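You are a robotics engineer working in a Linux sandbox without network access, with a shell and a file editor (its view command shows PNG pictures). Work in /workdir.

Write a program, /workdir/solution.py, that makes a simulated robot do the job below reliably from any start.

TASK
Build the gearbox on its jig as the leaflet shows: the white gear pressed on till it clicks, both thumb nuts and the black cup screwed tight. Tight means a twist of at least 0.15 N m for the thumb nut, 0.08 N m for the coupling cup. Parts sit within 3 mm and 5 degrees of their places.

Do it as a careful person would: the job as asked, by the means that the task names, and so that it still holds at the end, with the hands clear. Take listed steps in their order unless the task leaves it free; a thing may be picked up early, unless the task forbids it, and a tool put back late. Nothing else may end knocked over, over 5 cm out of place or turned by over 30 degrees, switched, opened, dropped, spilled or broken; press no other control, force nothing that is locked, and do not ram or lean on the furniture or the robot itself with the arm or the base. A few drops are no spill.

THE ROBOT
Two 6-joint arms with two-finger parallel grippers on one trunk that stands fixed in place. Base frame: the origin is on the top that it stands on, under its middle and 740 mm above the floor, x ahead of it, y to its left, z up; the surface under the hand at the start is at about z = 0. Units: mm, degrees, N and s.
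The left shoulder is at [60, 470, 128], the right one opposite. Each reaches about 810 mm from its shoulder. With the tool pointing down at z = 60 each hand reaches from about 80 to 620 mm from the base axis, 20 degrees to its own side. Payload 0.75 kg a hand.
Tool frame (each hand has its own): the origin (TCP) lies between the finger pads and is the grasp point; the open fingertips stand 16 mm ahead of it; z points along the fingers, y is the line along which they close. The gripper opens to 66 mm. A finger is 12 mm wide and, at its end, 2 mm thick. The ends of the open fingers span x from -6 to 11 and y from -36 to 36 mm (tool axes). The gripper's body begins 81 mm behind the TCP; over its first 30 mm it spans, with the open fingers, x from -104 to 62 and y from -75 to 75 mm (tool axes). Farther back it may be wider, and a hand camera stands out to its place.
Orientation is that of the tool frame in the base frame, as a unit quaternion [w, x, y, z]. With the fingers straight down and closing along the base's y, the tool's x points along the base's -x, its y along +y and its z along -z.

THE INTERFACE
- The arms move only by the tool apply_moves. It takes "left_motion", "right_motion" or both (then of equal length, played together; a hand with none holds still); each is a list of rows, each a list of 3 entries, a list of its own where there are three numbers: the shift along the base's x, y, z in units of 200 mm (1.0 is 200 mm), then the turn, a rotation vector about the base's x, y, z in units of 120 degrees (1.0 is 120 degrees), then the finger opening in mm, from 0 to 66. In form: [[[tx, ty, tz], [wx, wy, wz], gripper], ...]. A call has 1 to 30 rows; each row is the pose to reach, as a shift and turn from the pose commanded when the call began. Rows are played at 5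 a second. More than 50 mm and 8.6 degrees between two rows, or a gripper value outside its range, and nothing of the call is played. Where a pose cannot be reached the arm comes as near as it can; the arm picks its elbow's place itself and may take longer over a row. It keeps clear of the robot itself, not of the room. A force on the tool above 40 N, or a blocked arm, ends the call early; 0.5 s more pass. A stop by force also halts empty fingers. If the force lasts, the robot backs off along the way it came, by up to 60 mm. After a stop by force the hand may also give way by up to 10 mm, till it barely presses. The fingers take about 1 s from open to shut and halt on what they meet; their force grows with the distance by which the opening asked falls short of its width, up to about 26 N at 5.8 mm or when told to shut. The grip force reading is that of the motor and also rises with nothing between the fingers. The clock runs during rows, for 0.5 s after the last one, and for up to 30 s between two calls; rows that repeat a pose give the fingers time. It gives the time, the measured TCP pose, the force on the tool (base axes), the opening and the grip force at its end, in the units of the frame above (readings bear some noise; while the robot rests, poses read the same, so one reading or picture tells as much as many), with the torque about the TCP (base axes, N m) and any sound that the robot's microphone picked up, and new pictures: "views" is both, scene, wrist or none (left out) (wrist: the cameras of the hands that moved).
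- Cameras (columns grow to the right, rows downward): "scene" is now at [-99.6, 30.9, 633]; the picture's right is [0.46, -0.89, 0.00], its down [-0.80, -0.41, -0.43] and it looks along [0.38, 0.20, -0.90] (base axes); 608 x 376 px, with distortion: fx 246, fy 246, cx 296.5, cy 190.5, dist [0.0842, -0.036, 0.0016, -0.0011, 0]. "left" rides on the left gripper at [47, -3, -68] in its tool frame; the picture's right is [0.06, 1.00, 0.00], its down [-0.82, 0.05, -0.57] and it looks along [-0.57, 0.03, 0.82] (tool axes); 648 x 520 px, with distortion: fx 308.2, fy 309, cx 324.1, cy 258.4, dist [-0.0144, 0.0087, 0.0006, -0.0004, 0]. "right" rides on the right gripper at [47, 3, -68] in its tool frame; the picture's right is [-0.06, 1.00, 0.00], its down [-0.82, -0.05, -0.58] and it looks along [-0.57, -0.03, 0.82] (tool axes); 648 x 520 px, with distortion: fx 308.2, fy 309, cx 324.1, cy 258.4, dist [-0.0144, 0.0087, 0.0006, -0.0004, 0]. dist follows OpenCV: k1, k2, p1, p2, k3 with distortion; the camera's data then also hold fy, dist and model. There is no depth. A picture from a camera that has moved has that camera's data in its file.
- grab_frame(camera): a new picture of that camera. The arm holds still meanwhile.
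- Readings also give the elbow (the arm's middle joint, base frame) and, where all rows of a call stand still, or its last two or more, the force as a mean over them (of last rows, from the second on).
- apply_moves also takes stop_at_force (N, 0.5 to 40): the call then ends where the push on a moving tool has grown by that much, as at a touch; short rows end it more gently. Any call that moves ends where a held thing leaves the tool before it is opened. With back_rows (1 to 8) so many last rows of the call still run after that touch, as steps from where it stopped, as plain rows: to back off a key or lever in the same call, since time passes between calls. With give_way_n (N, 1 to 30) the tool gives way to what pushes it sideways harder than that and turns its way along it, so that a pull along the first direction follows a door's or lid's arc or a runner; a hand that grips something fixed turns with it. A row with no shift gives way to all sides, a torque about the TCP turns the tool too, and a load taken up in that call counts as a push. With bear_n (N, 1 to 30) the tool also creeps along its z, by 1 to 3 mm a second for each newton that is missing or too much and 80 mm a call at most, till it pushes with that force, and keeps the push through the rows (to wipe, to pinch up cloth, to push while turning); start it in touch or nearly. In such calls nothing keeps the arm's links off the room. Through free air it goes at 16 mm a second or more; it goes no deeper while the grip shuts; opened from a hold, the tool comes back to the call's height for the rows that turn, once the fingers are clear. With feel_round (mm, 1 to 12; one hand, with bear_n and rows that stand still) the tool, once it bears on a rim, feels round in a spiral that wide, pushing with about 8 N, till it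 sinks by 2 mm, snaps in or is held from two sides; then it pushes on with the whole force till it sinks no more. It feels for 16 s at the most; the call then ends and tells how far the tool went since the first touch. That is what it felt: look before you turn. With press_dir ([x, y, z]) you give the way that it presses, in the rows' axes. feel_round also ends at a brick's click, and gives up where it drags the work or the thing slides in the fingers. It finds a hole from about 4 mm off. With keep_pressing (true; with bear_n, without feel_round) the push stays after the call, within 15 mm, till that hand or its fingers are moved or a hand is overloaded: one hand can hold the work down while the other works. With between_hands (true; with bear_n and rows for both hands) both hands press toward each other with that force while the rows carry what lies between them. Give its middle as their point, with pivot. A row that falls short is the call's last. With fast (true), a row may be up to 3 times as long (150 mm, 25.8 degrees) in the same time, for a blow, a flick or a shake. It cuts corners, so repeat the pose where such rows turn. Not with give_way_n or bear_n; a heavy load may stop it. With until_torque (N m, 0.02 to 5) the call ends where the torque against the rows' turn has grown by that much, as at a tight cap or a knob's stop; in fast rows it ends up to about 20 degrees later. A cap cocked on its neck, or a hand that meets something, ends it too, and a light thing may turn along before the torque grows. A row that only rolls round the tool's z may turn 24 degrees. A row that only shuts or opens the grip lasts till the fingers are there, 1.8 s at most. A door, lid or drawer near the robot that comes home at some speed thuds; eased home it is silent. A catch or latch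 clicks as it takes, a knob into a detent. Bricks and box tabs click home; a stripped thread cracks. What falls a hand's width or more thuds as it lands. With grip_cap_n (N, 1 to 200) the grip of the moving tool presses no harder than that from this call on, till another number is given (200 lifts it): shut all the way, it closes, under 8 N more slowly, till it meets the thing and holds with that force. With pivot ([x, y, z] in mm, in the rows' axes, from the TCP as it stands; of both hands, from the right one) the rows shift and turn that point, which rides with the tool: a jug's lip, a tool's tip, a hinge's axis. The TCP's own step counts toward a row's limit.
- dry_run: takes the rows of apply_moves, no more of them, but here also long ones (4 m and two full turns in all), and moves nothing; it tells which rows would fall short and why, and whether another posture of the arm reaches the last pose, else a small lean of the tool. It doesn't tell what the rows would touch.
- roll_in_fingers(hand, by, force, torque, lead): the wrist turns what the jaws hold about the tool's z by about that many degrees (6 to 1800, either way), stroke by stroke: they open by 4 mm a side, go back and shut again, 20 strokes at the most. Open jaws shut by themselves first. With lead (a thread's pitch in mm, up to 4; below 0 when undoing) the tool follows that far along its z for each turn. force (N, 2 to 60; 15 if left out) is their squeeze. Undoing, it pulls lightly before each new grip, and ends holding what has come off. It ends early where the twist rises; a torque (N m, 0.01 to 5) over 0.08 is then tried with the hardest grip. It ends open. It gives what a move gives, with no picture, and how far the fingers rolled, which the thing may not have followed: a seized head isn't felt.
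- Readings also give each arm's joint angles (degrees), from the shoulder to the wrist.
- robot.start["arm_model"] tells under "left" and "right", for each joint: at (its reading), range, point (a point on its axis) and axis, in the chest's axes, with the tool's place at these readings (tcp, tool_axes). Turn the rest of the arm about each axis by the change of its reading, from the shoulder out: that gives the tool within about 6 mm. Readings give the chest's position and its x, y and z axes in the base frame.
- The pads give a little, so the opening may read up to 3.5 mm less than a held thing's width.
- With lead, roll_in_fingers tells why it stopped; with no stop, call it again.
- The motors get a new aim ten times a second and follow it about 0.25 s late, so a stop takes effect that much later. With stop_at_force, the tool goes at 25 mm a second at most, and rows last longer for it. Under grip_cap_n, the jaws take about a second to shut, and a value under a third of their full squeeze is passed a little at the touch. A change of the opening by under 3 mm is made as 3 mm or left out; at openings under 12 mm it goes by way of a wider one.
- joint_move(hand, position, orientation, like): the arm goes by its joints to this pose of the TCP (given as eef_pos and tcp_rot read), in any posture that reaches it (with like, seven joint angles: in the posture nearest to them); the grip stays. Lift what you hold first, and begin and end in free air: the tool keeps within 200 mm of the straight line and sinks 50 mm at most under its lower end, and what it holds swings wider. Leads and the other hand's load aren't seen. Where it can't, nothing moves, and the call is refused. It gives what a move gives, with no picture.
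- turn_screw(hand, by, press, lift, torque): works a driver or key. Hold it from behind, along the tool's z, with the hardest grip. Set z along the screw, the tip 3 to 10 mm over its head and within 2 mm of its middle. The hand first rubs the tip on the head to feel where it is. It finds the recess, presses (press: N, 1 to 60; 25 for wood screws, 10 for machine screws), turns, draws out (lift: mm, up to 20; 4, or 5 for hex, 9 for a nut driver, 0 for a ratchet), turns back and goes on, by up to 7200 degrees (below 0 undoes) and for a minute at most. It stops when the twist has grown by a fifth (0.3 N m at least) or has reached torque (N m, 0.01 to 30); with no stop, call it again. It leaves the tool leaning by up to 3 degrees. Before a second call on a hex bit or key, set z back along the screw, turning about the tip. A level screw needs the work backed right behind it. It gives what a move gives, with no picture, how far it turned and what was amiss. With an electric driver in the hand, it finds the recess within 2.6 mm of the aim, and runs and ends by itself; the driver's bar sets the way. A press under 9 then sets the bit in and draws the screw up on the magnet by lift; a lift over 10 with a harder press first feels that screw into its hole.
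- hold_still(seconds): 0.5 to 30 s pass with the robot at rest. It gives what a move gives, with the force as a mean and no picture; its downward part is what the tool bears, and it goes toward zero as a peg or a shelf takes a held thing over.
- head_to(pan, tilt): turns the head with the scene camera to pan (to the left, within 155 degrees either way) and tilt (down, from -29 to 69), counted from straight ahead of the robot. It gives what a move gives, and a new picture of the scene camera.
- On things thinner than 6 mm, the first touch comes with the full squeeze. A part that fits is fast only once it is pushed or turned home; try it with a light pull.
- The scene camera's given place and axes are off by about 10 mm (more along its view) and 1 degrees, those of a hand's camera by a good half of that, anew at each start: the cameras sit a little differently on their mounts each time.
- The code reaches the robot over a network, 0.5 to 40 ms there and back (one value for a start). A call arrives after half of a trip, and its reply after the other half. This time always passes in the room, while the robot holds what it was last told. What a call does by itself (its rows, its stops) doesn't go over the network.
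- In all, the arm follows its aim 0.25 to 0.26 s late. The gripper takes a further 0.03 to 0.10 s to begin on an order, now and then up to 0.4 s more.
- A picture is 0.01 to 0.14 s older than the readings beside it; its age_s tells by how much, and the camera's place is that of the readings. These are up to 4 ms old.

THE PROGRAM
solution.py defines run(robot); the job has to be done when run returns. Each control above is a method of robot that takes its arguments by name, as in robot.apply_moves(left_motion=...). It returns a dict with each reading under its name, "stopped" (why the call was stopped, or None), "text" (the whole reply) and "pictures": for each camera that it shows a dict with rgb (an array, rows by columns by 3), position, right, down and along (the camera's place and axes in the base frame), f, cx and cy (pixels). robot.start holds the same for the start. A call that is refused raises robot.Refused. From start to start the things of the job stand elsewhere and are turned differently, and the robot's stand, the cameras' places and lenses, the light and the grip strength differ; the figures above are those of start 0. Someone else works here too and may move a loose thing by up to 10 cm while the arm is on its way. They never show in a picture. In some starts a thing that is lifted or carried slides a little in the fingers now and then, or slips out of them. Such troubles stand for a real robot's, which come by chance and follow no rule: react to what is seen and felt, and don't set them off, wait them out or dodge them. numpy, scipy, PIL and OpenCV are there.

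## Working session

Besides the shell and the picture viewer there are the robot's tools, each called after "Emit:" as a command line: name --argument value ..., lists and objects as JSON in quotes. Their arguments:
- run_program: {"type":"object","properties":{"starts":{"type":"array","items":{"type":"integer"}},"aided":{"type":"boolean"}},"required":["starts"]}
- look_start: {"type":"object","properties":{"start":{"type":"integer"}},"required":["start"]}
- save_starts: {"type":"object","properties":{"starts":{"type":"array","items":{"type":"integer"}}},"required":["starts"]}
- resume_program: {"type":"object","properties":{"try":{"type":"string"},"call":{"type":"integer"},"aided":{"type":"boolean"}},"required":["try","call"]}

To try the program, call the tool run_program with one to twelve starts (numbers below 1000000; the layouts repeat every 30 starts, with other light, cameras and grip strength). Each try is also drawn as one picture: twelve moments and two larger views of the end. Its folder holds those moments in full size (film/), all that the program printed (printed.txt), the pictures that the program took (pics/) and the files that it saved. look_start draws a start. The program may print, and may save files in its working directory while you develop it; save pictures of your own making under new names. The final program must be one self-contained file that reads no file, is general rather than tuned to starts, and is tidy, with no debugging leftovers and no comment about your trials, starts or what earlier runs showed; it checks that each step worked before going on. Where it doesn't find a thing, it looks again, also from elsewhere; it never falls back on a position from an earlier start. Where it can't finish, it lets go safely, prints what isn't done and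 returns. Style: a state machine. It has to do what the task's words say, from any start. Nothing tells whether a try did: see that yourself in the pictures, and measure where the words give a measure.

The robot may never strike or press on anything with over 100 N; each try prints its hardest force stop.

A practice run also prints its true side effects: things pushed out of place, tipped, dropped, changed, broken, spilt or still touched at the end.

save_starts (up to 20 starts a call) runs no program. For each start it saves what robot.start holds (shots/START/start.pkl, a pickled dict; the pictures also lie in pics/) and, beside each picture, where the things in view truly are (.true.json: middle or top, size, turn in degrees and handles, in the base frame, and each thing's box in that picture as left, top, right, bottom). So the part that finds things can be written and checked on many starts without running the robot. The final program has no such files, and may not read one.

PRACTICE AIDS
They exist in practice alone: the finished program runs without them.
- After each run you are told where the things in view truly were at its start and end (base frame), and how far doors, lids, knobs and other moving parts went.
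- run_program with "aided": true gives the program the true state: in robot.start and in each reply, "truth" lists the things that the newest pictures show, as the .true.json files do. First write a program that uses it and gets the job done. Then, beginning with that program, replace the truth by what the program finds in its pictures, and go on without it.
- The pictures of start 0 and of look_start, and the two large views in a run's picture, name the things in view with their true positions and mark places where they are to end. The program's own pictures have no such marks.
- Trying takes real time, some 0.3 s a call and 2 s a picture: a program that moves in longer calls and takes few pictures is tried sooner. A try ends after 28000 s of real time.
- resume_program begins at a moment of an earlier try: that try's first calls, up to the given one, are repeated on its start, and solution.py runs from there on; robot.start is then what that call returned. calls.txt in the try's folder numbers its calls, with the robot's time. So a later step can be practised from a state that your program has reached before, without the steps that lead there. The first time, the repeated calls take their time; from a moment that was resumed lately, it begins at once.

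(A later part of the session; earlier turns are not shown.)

```bash
cd /workdir && cat src/10_geometry.py src/40_arm.py src/50_plan.py
```

```text
from collections import Counter

import cv2
import numpy as np
from scipy.spatial import ConvexHull
from scipy.spatial.transform import Rotation


# ---------------------------------------------------------------- geometry

UP = np.array([0.0, 0.0, 1.0])
inverse = np.linalg.inv
norm = np.linalg.norm


def turn(vector):
    """Rotation matrix of a rotation vector in degrees."""
    return cv2.Rodrigues(np.radians(np.asarray(vector, float)))[0]


def turn_vector(matrix):
    return Rotation.from_matrix(matrix).as_rotvec(degrees=True)


def pose(position=(0, 0, 0), rotation=None):
    frame = np.eye(4)
    frame[:3, 3] = position
    if rotation is not None:
        frame[:3, :3] = rotation
    return frame


def flat_pose(x, y, yaw=0.0, z=0.0):
    return pose((x, y, z), turn(yaw * UP))


def apply(frame, points):
    return np.asarray(points, float) @ frame[:3, :3].T + frame[:3, 3]


def shifted(frame, by):
    return pose(by) @ frame


def gap_between(start, end):
    """The shift and the turn from one pose to another."""
    return np.r_[end[:3, 3] - start[:3, 3], turn_vector(end[:3, :3] @ start[:3, :3].T)]


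def unit(vector):
    return vector / max(norm(vector), 1e-9)


def wrap(angle):
    return (angle + 180) % 360 - 180


def heading(vector):
    return np.degrees(np.arctan2(vector[1], vector[0]))


def direction(angle):
    return np.array([np.cos(np.radians(angle)), np.sin(np.radians(angle)), 0.0])


def swing(start, end):
    """Rotation vector of the shortest turn from one direction to another."""
    axis = np.cross(start, end)
    return unit(axis) * np.degrees(np.arctan2(norm(axis), np.dot(start, end)))


def tilt_of(frame):
    return norm(swing(UP, frame[:3, 2]))


def upright(frame):
    """Whether the frame's z is about plumb, either way up."""
    return abs(frame[2, 2]) > 0.99


def pointing_down(yaw, lean=(0, 0, 0)):
    """Tool axes with the camera looking toward yaw, leaned by a rotation vector."""
    return turn(lean) @ turn(yaw * UP) @ np.diag([-1.0, 1.0, -1.0])


def lean_toward(bearing, angle):
    """The lean that swings the fingertips toward a bearing."""
    return -angle * direction(bearing + 90)


def grid(*axes):
    return np.stack(np.meshgrid(*axes, indexing="ij"), -1).reshape(-1, len(axes)).astype(float)


def jacobian(function, x, step=1e-3):
    base = function(x)
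    return base, np.stack([(function(x + step * e) - base) / step for e in np.eye(len(x))], -1)


class Solid:
    """A convex body, kept as its corners and its bounding planes."""

    def __init__(self, corners):
        self.corners = np.asarray(corners, float)
        self.planes = np.unique(ConvexHull(self.corners).equations.round(5), axis=0)

    def distance(self, points):
        """How far each point is outside, at least."""
        return (points @ self.planes[:, :3].T + self.planes[:, 3]).max(1)

    def hides(self, points, eye):
        """Which points have this body between them and the eye."""
        start = points @ self.planes[:, :3].T + self.planes[:, 3]
        slope = eye @ self.planes[:, :3].T + self.planes[:, 3] - start
        crossing = -start / np.where(abs(slope) < 1e-9, 1e-9, slope)
        enter = np.where(slope < 0, crossing, 0).max(1).clip(0)
        leave = np.where(slope >= 0, crossing, 1).min(1).clip(None, 1)
        return (leave - enter) * norm(eye - points, axis=1) > 0.5


def box(x, y, z):
    return Solid(grid(x, y, z))


def cylinder(radius, bottom, top, at=(0, 0)):
    rim = [np.add(at, radius * direction(a)[:2]) for a in range(0, 360, 20)]
    return Solid([(*p, z) for p in rim for z in (bottom, top)])


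def distances(points, bodies):
    """How far each point is from the nearest of some (pose, solids) bodies."""
    return np.min([solid.distance(apply(inverse(frame), points))
                   for frame, solids in bodies for solid in solids], axis=0)


def skyline(points, bodies, margin):
    """The height of the bodies under each point, each ringed by a margin and a slope."""
    top = np.zeros(len(points))
    for frame, solids in bodies:
        for solid in solids:
            heights = apply(frame, solid.corners)[:, 2]
            level = apply(inverse(frame), points * (1, 1, 0) + heights.mean() * UP)
            top = np.maximum(top, heights.max() - 1.5 * (solid.distance(level) - margin).clip(0))
    return top
# ---------------------------------------------------------------- the arms

SHOULDERS = {"left": np.array([60.0, 470.0, 128.0]), "right": np.array([60.0, -470.0, 128.0])}
JOINT_AXES = np.eye(3)[[2, 1, 1, 2, 1, 2]]
LINKS = np.array([(0, 0, 0), (59.55, 0, 300), (0, 0, 200), (0, 0, 100), (0, 0, 199.75), (0, 0, 0)])
MIRRORED = JOINT_AXES[:, 2] > 0
FRICTION = np.array([0.15, 0.5, 0.38, 0.2, 0.25, 0.2])
TREMOR = np.array([0.25, 0.8, -0.7, 0.35, 0.45, 0.6])
STIFFNESS = np.array([0.75, 4.6, 4.0, 0.18, 0.65, 0.18])
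WRIST_GIVE = 0.8
STROKE = (-155, 140)
OPEN = 66.0


def forward(side, joints):
    rotation, position = np.eye(3), SHOULDERS[side]
    for axis, link, angle in zip(JOINT_AXES, LINKS, joints):
        rotation = rotation @ turn(axis * angle)
        position = position + rotation @ link
    return pose(position, rotation)


def wrist_offset(side, tool):
    return tool[:3, 3] - LINKS[4, 2] * tool[:3, 2] - SHOULDERS[side]


def backward(side, tool):
    """Joint angles for a tool pose, with the elbow up."""
    wrist = wrist_offset(side, tool)
    upper, fore, span = norm(LINKS[1]), LINKS[2, 2] + LINKS[3, 2], norm(wrist)
    crook = np.arctan2(LINKS[1, 0], LINKS[1, 2])
    at_shoulder = np.arccos(np.clip((upper**2 + span**2 - fore**2) / (2 * upper * span), -1, 1))
    at_elbow = np.arccos(np.clip((upper**2 + fore**2 - span**2) / (2 * upper * fore), -1, 1))
    shoulder, elbow = np.degrees([np.arctan2(norm(wrist[:2]), wrist[2]) - at_shoulder - crook,
                                  np.pi - at_elbow + crook])
    forearm = turn(heading(wrist) * UP) @ turn((0, shoulder + elbow, 0))
    hand = Rotation.from_matrix(forearm.T @ tool[:3, :3]).as_euler("ZYZ", degrees=True)
    return np.array([heading(wrist), shoulder, elbow, *hand])


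def finer_joints(side, tool, angles):
    """The joint angles that best fit both rounded readings, of the tool and of the joints."""
    angles = np.delete(angles, 2) * np.where(MIRRORED & (side == "left"), -1, 1)

    def misses(joints):
        return np.r_[gap_between(tool, forward(side, joints)), joints - angles]
    miss, slopes = jacobian(misses, angles)
    return angles - np.linalg.lstsq(slopes, miss, rcond=None)[0]


def sag(joints):
    """How far each joint rests beyond its command under the arm's weight."""
    upper, fore = np.sin(np.radians([joints[1] + 11, joints[1] + joints[2]]))
    return np.array([0, 0.55 * upper + 0.3 * fore, 0.85 * fore, 0, 0, 0])


class Setback(Exception):
    """Something went otherwise than planned."""


class Arm:
    """One arm. Poses are true ones: the readings are corrected by what its camera has seen."""

    def __init__(self, robot, side):
        self.robot, self.side = robot, side
        self.base, self.offsets, self.heard, self.bearing_down = np.eye(4), np.zeros(6), "", False
        self.read(robot.start)
        self.command = self.joints - sag(self.joints)
        self.opening = OPEN
        picture = robot.start["pictures"][side]
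        axes = np.column_stack([picture[name] for name in ("right", "down", "along")])
        camera = pose(picture["position"], Rotation.from_matrix(axes).as_matrix())
        self.mount = self.given_mount = inverse(forward(side, self.joints)) @ camera

    def read(self, reply):
        self.reply = reply
        w, x, y, z = reply[self.side + "_tcp_rot"]
        tool = pose(reply[self.side + "_eef_pos"], Rotation.from_quat([x, y, z, w]).as_matrix())
        self.joints = finer_joints(self.side, tool, reply[self.side + "_joint angles"])
        self.gap = reply[self.side + "_finger_gap"]
        self.torque = -tool[:3, 2] @ reply[self.side + "_moment"]
        self.heard += reply.get("heard") or ""
        self.force = np.array(reply[self.side + "_wrist_force"])  #DBG

    def tool_at(self, joints):
        return self.base @ forward(self.side, joints + self.offsets)

    def joints_for(self, tool):
        return backward(self.side, inverse(self.base) @ tool) - self.offsets

    @property
    def tool(self):
        return self.tool_at(self.joints)

    def reaches(self, tool):
        joints = self.joints_for(tool)
        return (norm(wrist_offset(self.side, inverse(self.base) @ tool)) < 592
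                and joints[1] < 67 and joints[2] < 172 and abs(joints[3]) < 100
                and 15 < joints[4] < 122 and abs(joints[5]) < 168)

    def play(self, commands, opening=None, **options):
        """Sends joint commands as rows of tool poses."""
        self.opening = self.opening if opening is None else opening
        start = forward(self.side, self.command)
        rows = []
        for command in commands:
            tool = forward(self.side, command)
            rows.append([((tool[:3, 3] - start[:3, 3]) / 200).tolist(),
                         (turn_vector(tool[:3, :3] @ start[:3, :3].T) / 120).tolist(),
                         float(self.opening)])
        self.read(self.robot.apply_moves(**{self.side + "_motion": rows}, **options))
        stopped = self.reply["stopped"]
        astray = stopped or "bear_n" in options or "out of reach" in self.reply["text"]
        self.command = self.joints - sag(self.joints) if astray else np.array(commands[-1])
        record(self)  #DBG
        if stopped and "torque grew" not in stopped:
            raise Setback(stopped)

    def stance(self, tool):
        """A pose as bearing and distance from the shoulder, height, yaw and lean."""
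        offset = tool[:3, 3] - SHOULDERS[self.side]
        lean = swing(-UP, tool[:3, 2])
        joints = self.joints_for(tool)
        near = joints[0] - joints[5] - joints[3] * np.cos(np.radians(joints[4]))
        yaw = near + wrap(heading(-turn(-lean) @ tool[:3, 0]) - near)
        return np.array([heading(offset), norm(offset[:2]), offset[2], yaw, *lean])

    def way(self, start, end, step):
        """Poses from start to end, in an arc round the shoulder and within the wrist's range."""
        first, last = self.stance(start), self.stance(end)
        count = max(norm(end[:3, 3] - start[:3, 3]) / step, norm((last - first)[3:]) / 7.5, 1)
        stances = np.linspace(first, last, int(np.ceil(count)) + 1)[1:]
        return [pose(SHOULDERS[self.side] + s[1] * direction(s[0]) + s[2] * UP,
                     pointing_down(s[3], s[4:])) for s in stances]

    def move(self, *goals, step=35.0, opening=None, rest=0):
        """Goes through these poses, leading each joint by its sag and friction."""
        commands, tool, joints = [self.command], self.tool, self.joints
        lead = (self.command - joints + sag(joints)).clip(-FRICTION, FRICTION)
        for goal in goals:
            for tool in self.way(tool, goal, step):
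                previous, joints = joints, self.joints_for(tool)
                lead = (lead + 8 * (joints - previous) * FRICTION).clip(-FRICTION, FRICTION)
                commands += self.within_limits(commands[-1], joints - sag(joints) + lead)
        last, end = commands[-2:]
        commands[-1:] = [last + share * (end - last) for share in (0.6, 0.88, 1)]
        commands = commands[1:] + commands[-1:] * rest
        for first in range(0, len(commands), 22):
            self.play(commands[first:first + 22], opening)

    def within_limits(self, start, end):
        """The commands after start up to end, each no farther than a row may go."""
        change = inverse(forward(self.side, start)) @ forward(self.side, end)
        count = int(max(norm(change[:3, 3]) / 48, norm(turn_vector(change[:3, :3])) / 8.3)) + 1
        return list(np.linspace(start, end, count + 1)[1:])

    def settle(self, goal, within=1.0, point=(0, 0, TIP), twist=1.0, tries=10):
        """Comes to the goal with a dying tremor, which leaves the joints clear of their friction."""
        wanted, self.bearing_down = self.joints_for(goal), False
        centre = wanted - sag(wanted)
        tremor = [centre + TREMOR * size for size in (1, 1, -0.8, -0.8, 0.6, 0.6, -0.4, 0)]
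        for attempt in range(tries):
            self.play(self.within_limits(self.command, tremor[0]) + tremor[1:])
            self.command = centre + max(0.8 - 0.3 * attempt, 0.4) * (self.joints - wanted)
            miss = (apply(self.tool, point) - apply(goal, point)) / within
            twisted = gap_between(goal, self.tool)[5] / twist
            if max(norm(miss[:2]), abs(miss[2]), abs(twisted)) < 1 + 0.2 * max(attempt - 3, 0):
                return

    def yielding(self, joints, force, point):
        """How far the joints give way when a point of the tool bears down with this force."""
        slopes = jacobian(lambda q: apply(self.tool_at(q), point), joints)[1]
        return -force * np.degrees(slopes[2]) / 1000 / STIFFNESS

    def bear(self, goal, force, point=(0, 0, TIP), rows=8, tremor=1.0):
        """Goes toward the goal and bears down there, trembling so that nothing sticks."""
        wanted = self.joints_for(goal)
        end = wanted - sag(wanted) + self.yielding(wanted, force, point)
        ramp = [*np.linspace(self.command, end, rows + 1)[1:], end, end, end]
        sizes = [1] * rows + [0.8, 0.4, 0]
        self.play([command + (FRICTION + 0.2) * tremor * size * (-1) ** k
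                   for k, (command, size) in enumerate(zip(ramp, sizes))])

    def dip(self, depth):
        """Lowers the tool with the shoulder alone, so that it keeps its aim."""
        angle = np.degrees(depth / norm((self.tool[:3, 3] - SHOULDERS[self.side])[:2]))
        commands = np.tile(self.command, (int(1.2 * depth) + 2, 1))
        commands[:, 1] = (self.joints - sag(self.joints) + FRICTION)[1] + np.linspace(0, angle, len(commands))
        self.play(commands)

    def scribble(self, aim, point, reach, rows):
        """Rubs a point of the tool round the aim in widening loops while it bears down lightly."""
        wanted = self.joints_for(shifted(self.tool, (*(aim - apply(self.tool, point))[:2], 0)))
        slopes = jacobian(lambda joints: apply(self.tool_at(joints), point), wanted)[1]
        outward = direction(wanted[0]) @ slopes
        wrist = 3 if abs(outward[3]) > abs(outward[4]) else 4
        centre = wanted - sag(wanted)
        if not self.bearing_down:
            centre[4] += WRIST_GIVE * np.cos(np.radians(wanted[3]))
        size = reach * np.linspace(0.1, 1.7, rows).clip(0, 1)
        phase = np.arange(rows) * 2 * np.pi / 5.3
        loops = np.tile(centre, (rows, 1))
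        loops[:, 0] += np.sin(phase) * ((size + 0.8) / norm(slopes[:, 0]) + FRICTION[0])
        loops[:, wrist] += np.cos(phase) * ((size + 0.3) / abs(outward[wrist]) + FRICTION[wrist])
        loops[:, 5] += np.sin(0.62 * phase) * (0.25 * size + FRICTION[5])
        self.play([centre, centre, *loops, centre], bear_n=1, press_dir=[0, 0, -1])
        self.bearing_down = True

    def twist(self, angle, pitch=0.0, fast=False, **options):
        """Turns the tool round the line between its pads, following a thread of this pitch."""
        pivot, lead = pose((PAD_X, 0, 0)), self.command - self.joints
        angles = np.linspace(0, angle, int(abs(angle) / (23 if fast else 8.2)) + 2)[1:31]
        tools = [self.tool @ pivot @ flat_pose(0, 0, angle, pitch * angle / 360) @ inverse(pivot)
                 for angle in angles]
        self.play([self.joints_for(tool) + lead for tool in tools], fast=fast, **options)

    def tighten(self, pitch, torque):
        """Twists on in short steps, and tells whether what it grips withstands this torque.

        It also ends with the wrist's stroke, or where the pads begin to roll off.
        """
        start, readings = self.tool, [0.0, 0.0, 0.0]
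        while self.joints[5] < STROKE[1] - 5 and norm((self.tool - start) @ (PAD_X, 0, TIP, 1)) < 4:
            self.twist(3 if max(readings[1:]) > 0.15 else 7, pitch)
            TORQUES.append((self.joints[5], self.torque))  #DBG
            readings = [*readings[1:], self.torque]
            if np.mean(readings) > torque:
                return True
        return False

    def grip(self, opening, force=200):
        self.play([self.command], opening, grip_cap_n=force)

    def look(self):
        self.play([self.command], views="wrist")
        VIEWS.append(dict(side=self.side, pic=self.reply["pictures"][self.side], q=self.joints, gap=self.gap, truth=self.reply.get("truth"), call=len(LOG), tag=TAG[0], cal=(self.base, self.offsets, self.mount)))  #DBG
        return View(self, self.reply["pictures"][self.side], self.joints, self.gap)


class Calibration:
    """Finds an arm's joint offsets, its camera's mount and the jig's pose from pictures."""

    SPREAD = np.array([2.5] * 5 + [5.0] * 3 + [0.5] * 3 + [100.0, 100.0, 20.0])

    def __init__(self, arm, jig):
        self.arm, self.first_jig, self.jig = arm, jig, jig
        self.x = np.zeros(14)
        self.sights, self.fingers = [], None

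    def unpack(self, x):
        return (np.array([0, *x[:5]]), nudged(self.arm.given_mount)(x[5:11]),
                self.first_jig @ flat_pose(*x[11:]))

    def add_fingers(self, views):
        """Fits the open fingers, which stand still in the picture while all else changes."""
        rgb = np.median([view.rgb for view in views], axis=0).astype(np.uint8)
        blend = View(self.arm, {**views[0].picture, "rgb": rgb}, views[0].joints, views[0].gap)
        blend.fingers = []
        camera, mounted, span = blend.camera, nudged(self.arm.given_mount), np.arange(-13, 13.1, 1.0)
        fit = Fit([blend], lambda eye: finger_outline(blend.gap), lambda x: camera @ inverse(mounted(x)),
                  self.SPREAD[5:11], (9, 6, 4, 2.5, 1.5), grid(span, span, span))
        if fit.support > 0.7:
            self.fingers = fit
            self.x[5:11] = fit.x
            self.solve()
        return fit.support > 0.7

    def add_jig(self, view):
        """Uses this view if the jig is clearly seen in it."""
        fit = fit_jig(view, self.jig, 6 if len(self.sights) > 3 else 24)
        if fit.support < 0.55 or fit.share < 0.4:
            return False
        self.add_sight(fit)
        return True

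    def add_sight(self, fit):
        self.sights.append(fit)
        self.solve()

    def misses(self, x):
        offsets, mount, jig = self.unpack(x)
        seen = [(fit, inverse(forward(self.arm.side, fit.views[0].joints + offsets) @ mount) @ jig)
                for fit in self.sights]
        if self.fingers:
            seen.append((self.fingers, inverse(mount)))
        return np.concatenate([
            ((fit.views[0].pixels(apply(frame, fit.matches[0])) - fit.matches[1]) * fit.matches[2]).sum(1)
            for fit, frame in seen])

    def solve(self):
        prior = np.diag(1 / self.SPREAD**2)
        for width in (100, 100, 3, 1, 1):
            misses, slopes = jacobian(self.misses, self.x)
            weighted = slopes.T * (0.3 / (1 + (misses / width) ** 2))
            self.x = self.x - np.linalg.solve(weighted @ slopes + prior, weighted @ misses + prior @ self.x)
        self.arm.offsets, self.arm.mount, self.jig = self.unpack(self.x)
# ---------------------------------------------------------------- planning

STAND_SOLIDS = [box((-20, 20), (-100, 22), (0, 14))]
STEEPEST = 40


def hand_points(gap):
    """Points on the fingers, then on the gripper's body, camera and wrist, in the tool's frame."""
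    tip, root = grid((-1, 4.5, 10), (0, 2), [TIP]), grid((-29, -2, 25), (6, 36), [-60])
    finger = np.linspace(tip, root, 20).reshape(-1, 3) + (0, gap / 2, 0)
    return np.vstack([finger, finger * (1, -1, 1),
                      grid((-35, 0, 30), np.arange(-75, 76, 15), (-81, -111)),
                      grid((40, 62), (-21, 0, 21), (-62, -100)),
                      grid((-105, -70), (-21, 0, 21), (-96, -116)),
                      grid((-30, 30), (-30, 30), (-150, -190, -230))])


def before_leaflets(tool, points, leaflets):
    """A tool pose, drawn back until these points of it are in front of the leaflets' planes."""
    for frame, _ in leaflets:
        depth = (apply(inverse(frame) @ tool, points) @ (1, 0, -LEAFLET_SLOPE)).max()
        tool = shifted(tool, -max(0.0, depth + 15) * frame[:3, 0])
    return tool


def pitched(yaw, pitch):
    """Tool axes that are leaned about the line along which the fingers close."""
    return pointing_down(yaw, lean_toward(yaw, pitch))


def slant_of(held):
    """The angle between the fingers and the axis of a part, given its pose in the tool's frame."""
    return 180 - tilt_of(held)


def grasp_axes(part):
    """The tool axes with which the fingers would close level and square on a part."""
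    if part.kind is BRIDGE:
        yaws, pitches = heading(part.pose[:3, 1]) + np.array([0, 180]), range(-30, 31, 5)
    elif not upright(part.pose):
        yaws, pitches = heading(part.pose[:3, 2]) + np.array([0, 180]), range(-48, 49, 3)
    else:
        yaws, pitches = range(0, 360, 15), range(-40, 41, 10)
    return [pitched(yaw, pitch) for yaw in yaws for pitch in pitches]


def grasp_pose(part, axes):
    kind = part.kind
    depth = min(8.0, (kind.height - kind.tips_at) / 2)
    tool = pose(apply(part.pose, (kind.tips_at + depth) * UP) - axes @ (PAD_X, 0, TIP - depth), axes)
    floor = max(apply(part.pose, kind.corners)[:, 2].min(), -1.5) + min(kind.tips_at - 0.5, 2.8)
    lowest = apply(tool, hand_points(kind.width)[:6])[:, 2].min()
    return shifted(tool, UP * max(0.0, floor - lowest))


def carrying(kind, held, target, yaw):
    """The tool pose that brings a held part to a target; a round part leaves the yaw free."""
    if kind is BRIDGE:
        return target @ inverse(held)
    axes = pointing_down(yaw)
    axes = turn(swing(axes @ held[:3, 2], target[:3, 2])) @ axes
    return pose(target[:3, 3] - axes @ held[:3, 3], axes)


def viewpoint(arm, target, axes, distance):
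    """The tool pose from which the camera sees the target ahead of the fingers."""
    return pose(target - axes @ (arm.mount[:3, 3] + distance * np.array([-0.25, 0, 0.97])), axes)


def awkwardness(arm, tool, gap, bodies):
    """A cost for a tool pose that grows as the room round the hand shrinks and the joints near their ends."""
    if not (arm.reaches(tool) and arm.reaches(shifted(tool, 35 * UP))):
        return np.inf
    points = apply(tool, hand_points(gap))
    room = distances(points, bodies).min()
    if room < 0.5 or points[240:, 2].min() < 8:
        return np.inf
    return 2 * max(0.0, 8 - room) + 0.2 * max(0.0, 20 - room) + abs(arm.joints_for(tool)[5]) / 100


def cheapest(options, trouble):
    """The option with the least cost, from (cost, option) pairs."""
    cost, option = min(options, key=lambda pair: pair[0], default=(np.inf, None))
    if cost == np.inf:
        raise Setback(trouble)
    return option
```

```bash
cd /workdir && cat src/20_vision.py src/30_jig.py
```

```text
# ---------------------------------------------------------------- pictures and outlines
# An outline is an array with a row for each sample: point, tangent and contrast.
# Seen from the camera, the inside lies to the left of the tangent.

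ANY, DARK, LIGHT, BLUE, NOT_BLUE, RED, NOT_RED, YELLOW, GREY, DULL, CRIMSON, PALE = range(12)
CONTRASTS = np.array([
    [0, 0, 0], [0.5, 0.5, 0.3], [-0.5, -0.5, -0.3], [1.2, 0, -0.8], [-1.2, 0, 0.8],
    [-1.3, 1.3, 0], [1.3, -1.3, 0], [-0.4, -0.4, 1.5], [1.2, 0, -1.2], [1.2, -0.3, -0.3],
    [-0.85, 1.3, 0], [0.3, 0, -1.5],
], np.float32)
FAINTEST_EDGE = 7.0
TIP = 15.5
PAD_X = 3.0


def samples(points, tangents, contrast):
    return np.column_stack([points, np.broadcast_to(tangents, np.shape(points)),
                            np.full(len(points), contrast)])


def line(start, end, contrast, count):
    start, end = np.asarray(start, float), np.asarray(end, float)
    share = (np.arange(count)[:, None] + 1) / (count + 1)
    return samples(start + share * (end - start), unit(end - start), contrast)


def ring(radius, z, contrast, count, at=(0, 0)):
    angle = np.arange(count) * 2 * np.pi / count
    cos, sin = np.cos(angle), np.sin(angle)
    points = np.column_stack([at[0] + radius * cos, at[1] + radius * sin, np.full(count, z)])
    return samples(points, np.column_stack([-sin, cos, 0 * cos]), contrast)


def rectangle(x, y, z, contrast, spacing):
    corners = np.array([(x[0], y[0], z), (x[1], y[0], z), (x[1], y[1], z), (x[0], y[1], z)])
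    return np.vstack([line(a, b, contrast, max(2, int(norm(b - a) / spacing)))
                      for a, b in zip(corners, np.roll(corners, -1, 0))])


def facing(outline, eye):
    """Which samples of a level outline top a wall that the eye can see."""
    return ((eye - outline[:, :3]) * np.cross(outline[:, 3:6], UP)).sum(1) > 0


def either_side(outline, eye):
    """A level outline, run the other way round where the eye is under it."""
    outline = outline.copy()
    outline[outline[:, 2] > eye[2], 3:6] *= -1
    return outline


def near_half(outline, eye):
    return ((eye - outline[:, :3]) * outline[:, :3])[:, :2].sum(1) > 0


def silhouette(top, bottom, eye, in_front=facing):
    """The outer edge of a prism's two ends, from the outline of its top."""
    wall, foot = in_front(top, eye), top.copy()
    foot[:, 2] = bottom
    return either_side(np.vstack([top[wall != (eye[2] > top[:, 2])], foot[wall != (eye[2] < bottom)]]), eye)


def end_face(top, bottom, eye):
    """The marks on whichever end is turned to the eye."""
    slant = 0.2 * norm(eye[:2])
    return either_side(np.vstack([top[eye[2] > top[:, 2] + slant], bottom[eye[2] < bottom[:, 2] - slant]]), eye)


def both_ends(top, bottom, eye):
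    foot = top.copy()
    foot[:, 2] = bottom
    return end_face(top, foot, eye)


def flanks(radius, bottom, top, contrast, count, eye, at=(0, 0)):
    """The two sides of an upright cylinder."""
    toward = eye[:2] - at
    if norm(toward) < 1.5 * radius:
        return np.zeros((0, 7))
    half = np.degrees(np.arccos(radius / norm(toward)))
    right, left = (at + radius * direction(heading(toward) + s * half)[:2] for s in (1, -1))
    return np.vstack([line((*right, bottom), (*right, top), contrast, count),
                      line((*left, top), (*left, bottom), contrast, count)])


def drum(radius, bottom, top, contrast, count, eye, at=(0, 0)):
    return np.vstack([silhouette(ring(radius, top, contrast, count, at), bottom, eye),
                      flanks(radius, bottom, top, contrast, int((top - bottom) / 3), eye, at)])


def finger_outline(gap):
    corners = np.array([(14.2, 12.7, -10), (9.2, 1.95, 15), (9.2, 0, 15), (-0.7, 0, 15.1),
                        (-16.9, 4.5, -29.9)]) + (0, gap / 2, 0)
    edges = []
    for side in (-1, 1):
        for first, count in ((0, 14), (2, 5), (3, 14)):
            ends = corners[first:first + 2] * (1, side, 1)
            edges.append(line(*ends[::side], DARK, count))
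    return np.vstack(edges)


def finger_solids(gap):
    blade = np.vstack([grid((-1.2, 9.9), (-0.2, 2.6), (15.6,)), grid((-29, 25), (6, 36), (-60,))])
    root = grid((-28, 30), (2.5, 50), (-60, -44))
    return [Solid((corners + (0, gap / 2, 0)) * (1, side, 1))
            for corners in (blade, root) for side in (-1, 1)]


class View:
    """A hand camera's picture with the joint angles at which it was taken."""

    def __init__(self, arm, picture, joints, gap):
        self.arm, self.picture, self.joints, self.gap = arm, picture, joints, gap
        self.rgb, self.correction = picture["rgb"], np.eye(4)
        self.size = np.array(self.rgb.shape[1::-1])
        self.focal = np.array([picture["f"], picture.get("fy", picture["f"])])
        self.centre = np.array([picture["cx"], picture["cy"]]) - 0.5
        self.distortion = np.asarray(picture.get("dist", np.zeros(5)), float)
        self.fingers = finger_solids(gap)

    @property
    def tool(self):
        return self.correction @ self.arm.tool_at(self.joints)

    @property
    def camera(self):
        return self.tool @ self.arm.mount

    def pixels(self, points):
        """Projects points that are given in the camera's frame."""
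        flat = (points[..., :2] / points[..., 2:].clip(1e-3)).clip(-3, 3)
        x, y = flat[..., 0], flat[..., 1]
        k1, k2, p1, p2 = self.distortion[:4]
        r = x * x + y * y
        gain = 1 + k1 * r + k2 * r * r
        return self.centre + self.focal * np.stack(
            [x * gain + 2 * p1 * x * y + p2 * (r + 2 * x * x),
             y * gain + p1 * (r + 2 * y * y) + 2 * p2 * x * y], -1)

    def project(self, points):
        return self.pixels(apply(inverse(self.camera), points))

    def on_plane(self, pixels, z):
        """Where the rays of these pixels meet the level z."""
        flat = (np.reshape(pixels, (-1, 1, 2)) - self.centre) / self.focal
        flat = cv2.undistortPoints(flat, np.eye(3), self.distortion).reshape(-1, 2)
        camera = self.camera
        rays = np.column_stack([flat, np.ones(len(flat))]) @ camera[:3, :3].T
        return camera[:3, 3] + rays * (z - camera[2, 3]) / rays[:, 2:].clip(None, -1e-3)

    def sees(self, points, bodies=()):
        """Which points are in the picture and not behind the fingers or a (pose, solids) body."""
        pixels, eye = self.project(points), self.camera[:3, 3]
        seen = ((pixels > 3) & (pixels < self.size - 4)).all(1)
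        for frame, solids in [(self.tool, self.fingers), *bodies]:
            back = inverse(frame)
            for solid in solids:
                seen &= ~solid.hides(apply(back, points), apply(back, eye))
        return seen

    def colours(self, pixels):
        """The colours at a two-dimensional array of pixel positions."""
        pixels = pixels.astype(np.float32)
        return cv2.remap(self.rgb, pixels[..., 0], pixels[..., 1], cv2.INTER_CUBIC,
                         borderMode=cv2.BORDER_REPLICATE).astype(np.float32)


def edge_strength(change, contrast):
    """How well each outward change of colour (sample, place, rgb) suits its sample."""
    contrast = contrast.astype(int)
    signed = np.einsum("spc,sc->sp", change, CONTRASTS[contrast])
    return np.where(contrast[:, None] == ANY, 0.7 * norm(change, axis=2), signed)


def trace(view, outline, frame):
    """Pixels and outward normals of an outline whose frame is given in the camera's."""
    pixels = view.pixels(apply(frame, outline[:, :3]))
    along = view.pixels(apply(frame, outline[:, :3] + 0.1 * outline[:, 3:6])) - pixels
    along /= norm(along, axis=1)[:, None].clip(1e-9)
    return pixels, along[:, ::-1] * (-1, 1)


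def edges_near(view, pixels, normals, contrast, reach):
    """Offsets along the normals and strengths of the edges near each sample."""
    steps = np.arange(-reach - 1, reach + 1.01, 0.5)
    across = pixels[:, None] + steps[None, :, None] * normals[:, None]
    along = (normals[:, ::-1] * (-1, 1))[:, None]
    profile = sum(view.colours(across + side * along) for side in (-1, 0, 1)) / 3
    strength = edge_strength(profile[:, 2:] - profile[:, :-2], contrast)
    before, here, after = strength[:, :-2], strength[:, 1:-1], strength[:, 2:]
    peak = (here >= before) & (here > after) & (here > FAINTEST_EDGE)
    bend = (before - 2 * here + after).clip(None, -1e-6)
    return steps[2:-2] + (0.25 * (before - after) / bend).clip(-0.5, 0.5), here * peak


class Fit:
    """Fits the parameters x of place(x), a pose, so that an outline lies on the edges in the views.

    outline_for(eye) gives the outline, spread the expected size of each parameter,
    and trials a set of parameters to begin the search from. Support is the share of the
    visible outline that was found, and share the part of the outline that is visible.
    """

    def __init__(self, views, outline_for, place, spread, reaches, trials=None, solids=(), bodies=()):
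        self.views, self.outline_for, self.place = views, outline_for, place
        self.solids, self.bodies = solids, bodies
        self.prior = np.diag(1 / np.square(np.asarray(spread, float)))
        self.x = np.zeros(len(spread))
        self.support, self.share, self.evidence = 0.0, 0.0, 0.0
        if trials is not None:
            self.search(np.pad(trials, ((0, 0), (0, len(spread) - trials.shape[1]))))
        for reach in reaches:
            self.refine(reach)
        self.pose = place(self.x)

    def linearised(self):
        """For each view the visible samples, their pixels, normals and motion with each parameter."""
        frame, slopes = jacobian(self.place, self.x)
        sights, shares = [], []
        for view in self.views:
            to_camera = inverse(view.camera)
            outline = self.outline_for(inverse(to_camera @ frame)[:3, 3])
            seen = view.sees(apply(frame, outline[:, :3]), [(frame, self.solids), *self.bodies])
            shares.append(seen.sum() / max(len(seen), 1))
            if seen.sum() >= 8:
                pixels, normals = trace(view, outline[seen], to_camera @ frame)
                motion = [view.pixels(apply(to_camera @ (frame + 1e-3 * slope), outline[seen, :3])) - pixels
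                          for slope in np.moveaxis(slopes, 2, 0)]
                sights.append((view, outline[seen], pixels, normals, 1e3 * np.stack(motion, -1)))
        self.share = np.mean(shares)
        return sights

    def search(self, trials):
        scores = [np.zeros((1, len(trials)))]
        for view, outline, pixels, normals, motion in self.linearised():
            places, step = pixels[:, None] + np.swapaxes(motion @ trials.T, 1, 2), 1.3 * normals[:, None]
            change = view.colours(places + step) - view.colours(places - step)
            scores.append(np.tanh(edge_strength(change, outline[:, 6]) / 50))
        score = np.vstack(scores).mean(0) - 0.004 * (trials @ self.prior * trials).sum(1)
        self.x = trials[np.argmax(score)].copy()

    def refine(self, reach):
        sights = [(outline, pixels, normals, motion, *edges_near(view, pixels, normals, outline[:, 6], reach))
                  for view, outline, pixels, normals, motion in self.linearised()]
        if not sights:
            self.support, self.evidence = 0.0, 0.0
            return
        outline, pixels, normals, motion, offsets, strength = map(np.concatenate, zip(*sights))
        slopes = np.einsum("sck,sc->sk", motion, normals)
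        rows, step = np.arange(len(outline)), np.zeros(len(self.x))
        for width in reach * np.array([0.8, 0.6, 0.45, 0.35, 0.3]):
            misses = offsets - (slopes @ step)[:, None]
            best = np.argmax(strength / (1 + (misses / (2 * width)) ** 2), axis=1)
            found, miss = offsets[rows, best], misses[rows, best]
            weight = 3 * np.tanh(strength[rows, best] / 25) / (1 + (miss / width) ** 2) ** 2
            certainty = slopes.T @ (slopes * weight[:, None]) + self.prior
            step = np.linalg.solve(certainty, slopes.T @ (weight * found) - self.prior @ self.x)
        self.x = self.x + step
        tolerance = (0.27 * norm(motion[..., :3], axis=(1, 2))).clip(0.9)
        hits = (strength[rows, best] > 0) & (abs(found - slopes @ step) < tolerance)
        self.support, self.evidence = hits.sum() / max(len(hits), 40), (hits - 0.4).sum()
        self.matches = [a[hits] for a in (outline[:, :3], pixels + found[:, None] * normals, normals)]
        self.outline, self.hits, self.error, self.view = outline, hits, np.sqrt(np.diag(inverse(certainty))), self.views[0]  #DBG


def best_of(fits):
    return max(fits, key=lambda fit: fit.support)


def nudged(frame):
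    """place(x) for a shift along the base's axes and a turn about the frame's origin."""
    def place(x):
        x = np.pad(x, (0, 6 - len(x)))
        return pose(frame[:3, 3] + x[:3], turn(x[3:]) @ frame[:3, :3])
    return place
# ---------------------------------------------------------------- the jig
# Its frame lies on the bench under the plate's middle, with the label toward -x.

PLATE_TOP, BASE_TOP, POCKET_FLOOR, SHOULDER_TOP, POST_TOP = 8.0, 19.9, 16.0, 45.9, 68.3
INPUT_Y, OUTPUT_Y = 21.85, -15.7
POSTS_Y = (62.55, -60.25)
JIG_SOLIDS = [box((-38, 38), (-96, 96), (0, PLATE_TOP)),
              box((-20.8, 20.8), (-71.4, 73), (0, BASE_TOP)),
              *(cylinder(7.5, 0, SHOULDER_TOP, (0, y)) for y in POSTS_Y),
              *(cylinder(3.0, 0, POST_TOP, (0, y)) for y in POSTS_Y)]


def jig_outline(eye):
    parts = [silhouette(rectangle((-38, 38), (-96, 96), PLATE_TOP, BLUE, 5), 0, eye),
             rectangle((-34.74, -25.52), (-30.3, 30.2), PLATE_TOP, LIGHT, 3),
             rectangle((-20.8, 20.8), (-71.4, 73), BASE_TOP, ANY, 5)]
    for y in (INPUT_Y, OUTPUT_Y):
        parts.append(ring(13.9, BASE_TOP, ANY, 24, (0, y)))
    for y in POSTS_Y:
        parts += [ring(2.62, POST_TOP, ANY, 10, (0, y)), ring(7.4, SHOULDER_TOP, ANY, 16, (0, y)),
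                  flanks(7.45, BASE_TOP, SHOULDER_TOP, ANY, 4, eye, (0, y))]
    for corner in grid((-30.15, 30.15), (-88.37, 88.37)):
        parts.append(ring(3.48, 9.7, NOT_BLUE, 8, corner))
    return np.vstack(parts)


def blobs(mask, smallest):
    """The convex hulls of a mask's larger patches."""
    contours = cv2.findContours(mask.astype(np.uint8), cv2.RETR_EXTERNAL, cv2.CHAIN_APPROX_SIMPLE)[0]
    return [cv2.convexHull(c)[:, 0] for c in contours if cv2.contourArea(c) > smallest]


def blue_rectangles(view, z):
    """Middle, length, width and heading of each blue patch, taken to lie at the level z."""
    rgb = cv2.GaussianBlur(view.rgb, (0, 0), 1).astype(np.float32)
    blue = rgb[..., 2] - rgb[..., 0] > 0.06 * (rgb[..., 2] + rgb[..., 0]) + 3
    for hull in blobs(cv2.morphologyEx(blue.astype(np.uint8), cv2.MORPH_CLOSE, np.ones((5, 5))), 200):
        middle, (a, b), angle = cv2.minAreaRect(view.on_plane(hull, z)[:, :2].astype(np.float32))
        yield np.array(middle), max(a, b), min(a, b), angle + (0 if a > b else 90)


def fit_jig(view, guess, slack):
    """Fits the jig's whole pose, starting up to slack mm from the guess."""
    span = np.arange(-slack, slack + 0.1, 1.0)
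    return Fit([view], jig_outline, nudged(guess), [slack, slack, slack] + [slack / 5] * 3,
               (9, 6, 4, 2.5, 1.5, 1.5), grid(span, span, (-slack / 2, 0, slack / 2)), JIG_SOLIDS)


def find_jig(views):
    """The best fit of the jig in any of these views, or None."""
    fits = [fit_jig(view, flat_pose(*middle, angle + quarter), 12)
            for view in views for middle, length, width, angle in blue_rectangles(view, PLATE_TOP)
            if 130 < length < 260 and 50 < width < 120 for quarter in (90, -90)]
    fits = [fit for fit in fits if fit.support > 0.55 and fit.share > 0.5]
    return max(fits, key=lambda fit: fit.support * np.sqrt(fit.share), default=None)


# ---------------------------------------------------------------- the leaflets
# They lean back along the far side of the bench. A leaflet's frame lies in the middle of its foot.

LEAFLET_SLOPE = 0.505


def leaflet_solid(y):
    return Solid(np.vstack([grid((0, 195), y, [0]), grid((LEAFLET_SLOPE * 265, 195), y, [265])]))


def leaflet_outline(eye):
    corners = [(LEAFLET_SLOPE * z, y, z) for y, z in ((210, 133), (210, 0), (-210, 0), (-210, 133))]
    return np.vstack([line(a, b, PALE, count)
                      for a, b, count in zip(corners, corners[1:], (15, 30, 15))])


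def find_leaflets(views, jig):
    """The leaflet behind the jig as it is seen, and the room for the others on either side."""
    trials = grid(np.arange(-20, 21, 2.5), np.arange(-25, 26, 2.5), [0], [0], [0], np.arange(-7, 8))
    views = [view for view in views if view.tool[2, 3] > 235]
    fit = max((Fit(views, leaflet_outline, nudged(jig @ flat_pose(x, y)),
                   (40, 40, 2, 0.3, 0.3, 8), (8, 6, 4, 3), trials)
               for x in (130, 175) for y in range(-100, 101, 50)), key=lambda fit: fit.evidence)
    others = jig @ flat_pose(160, 0), [leaflet_solid((-999, -440)), leaflet_solid((400, 999))]
    say(" leaflet", (inverse(jig) @ fit.pose)[:3, 3], heading((inverse(jig) @ fit.pose)[:3, 0]), fit.support)  #DBG
    if fit.support < 0.35:
        return [(jig @ flat_pose(150, 0), [leaflet_solid((-250, 250))]), others]
    return [(fit.pose @ flat_pose(-4, 0), [leaflet_solid((-214, 214))]), others]
```

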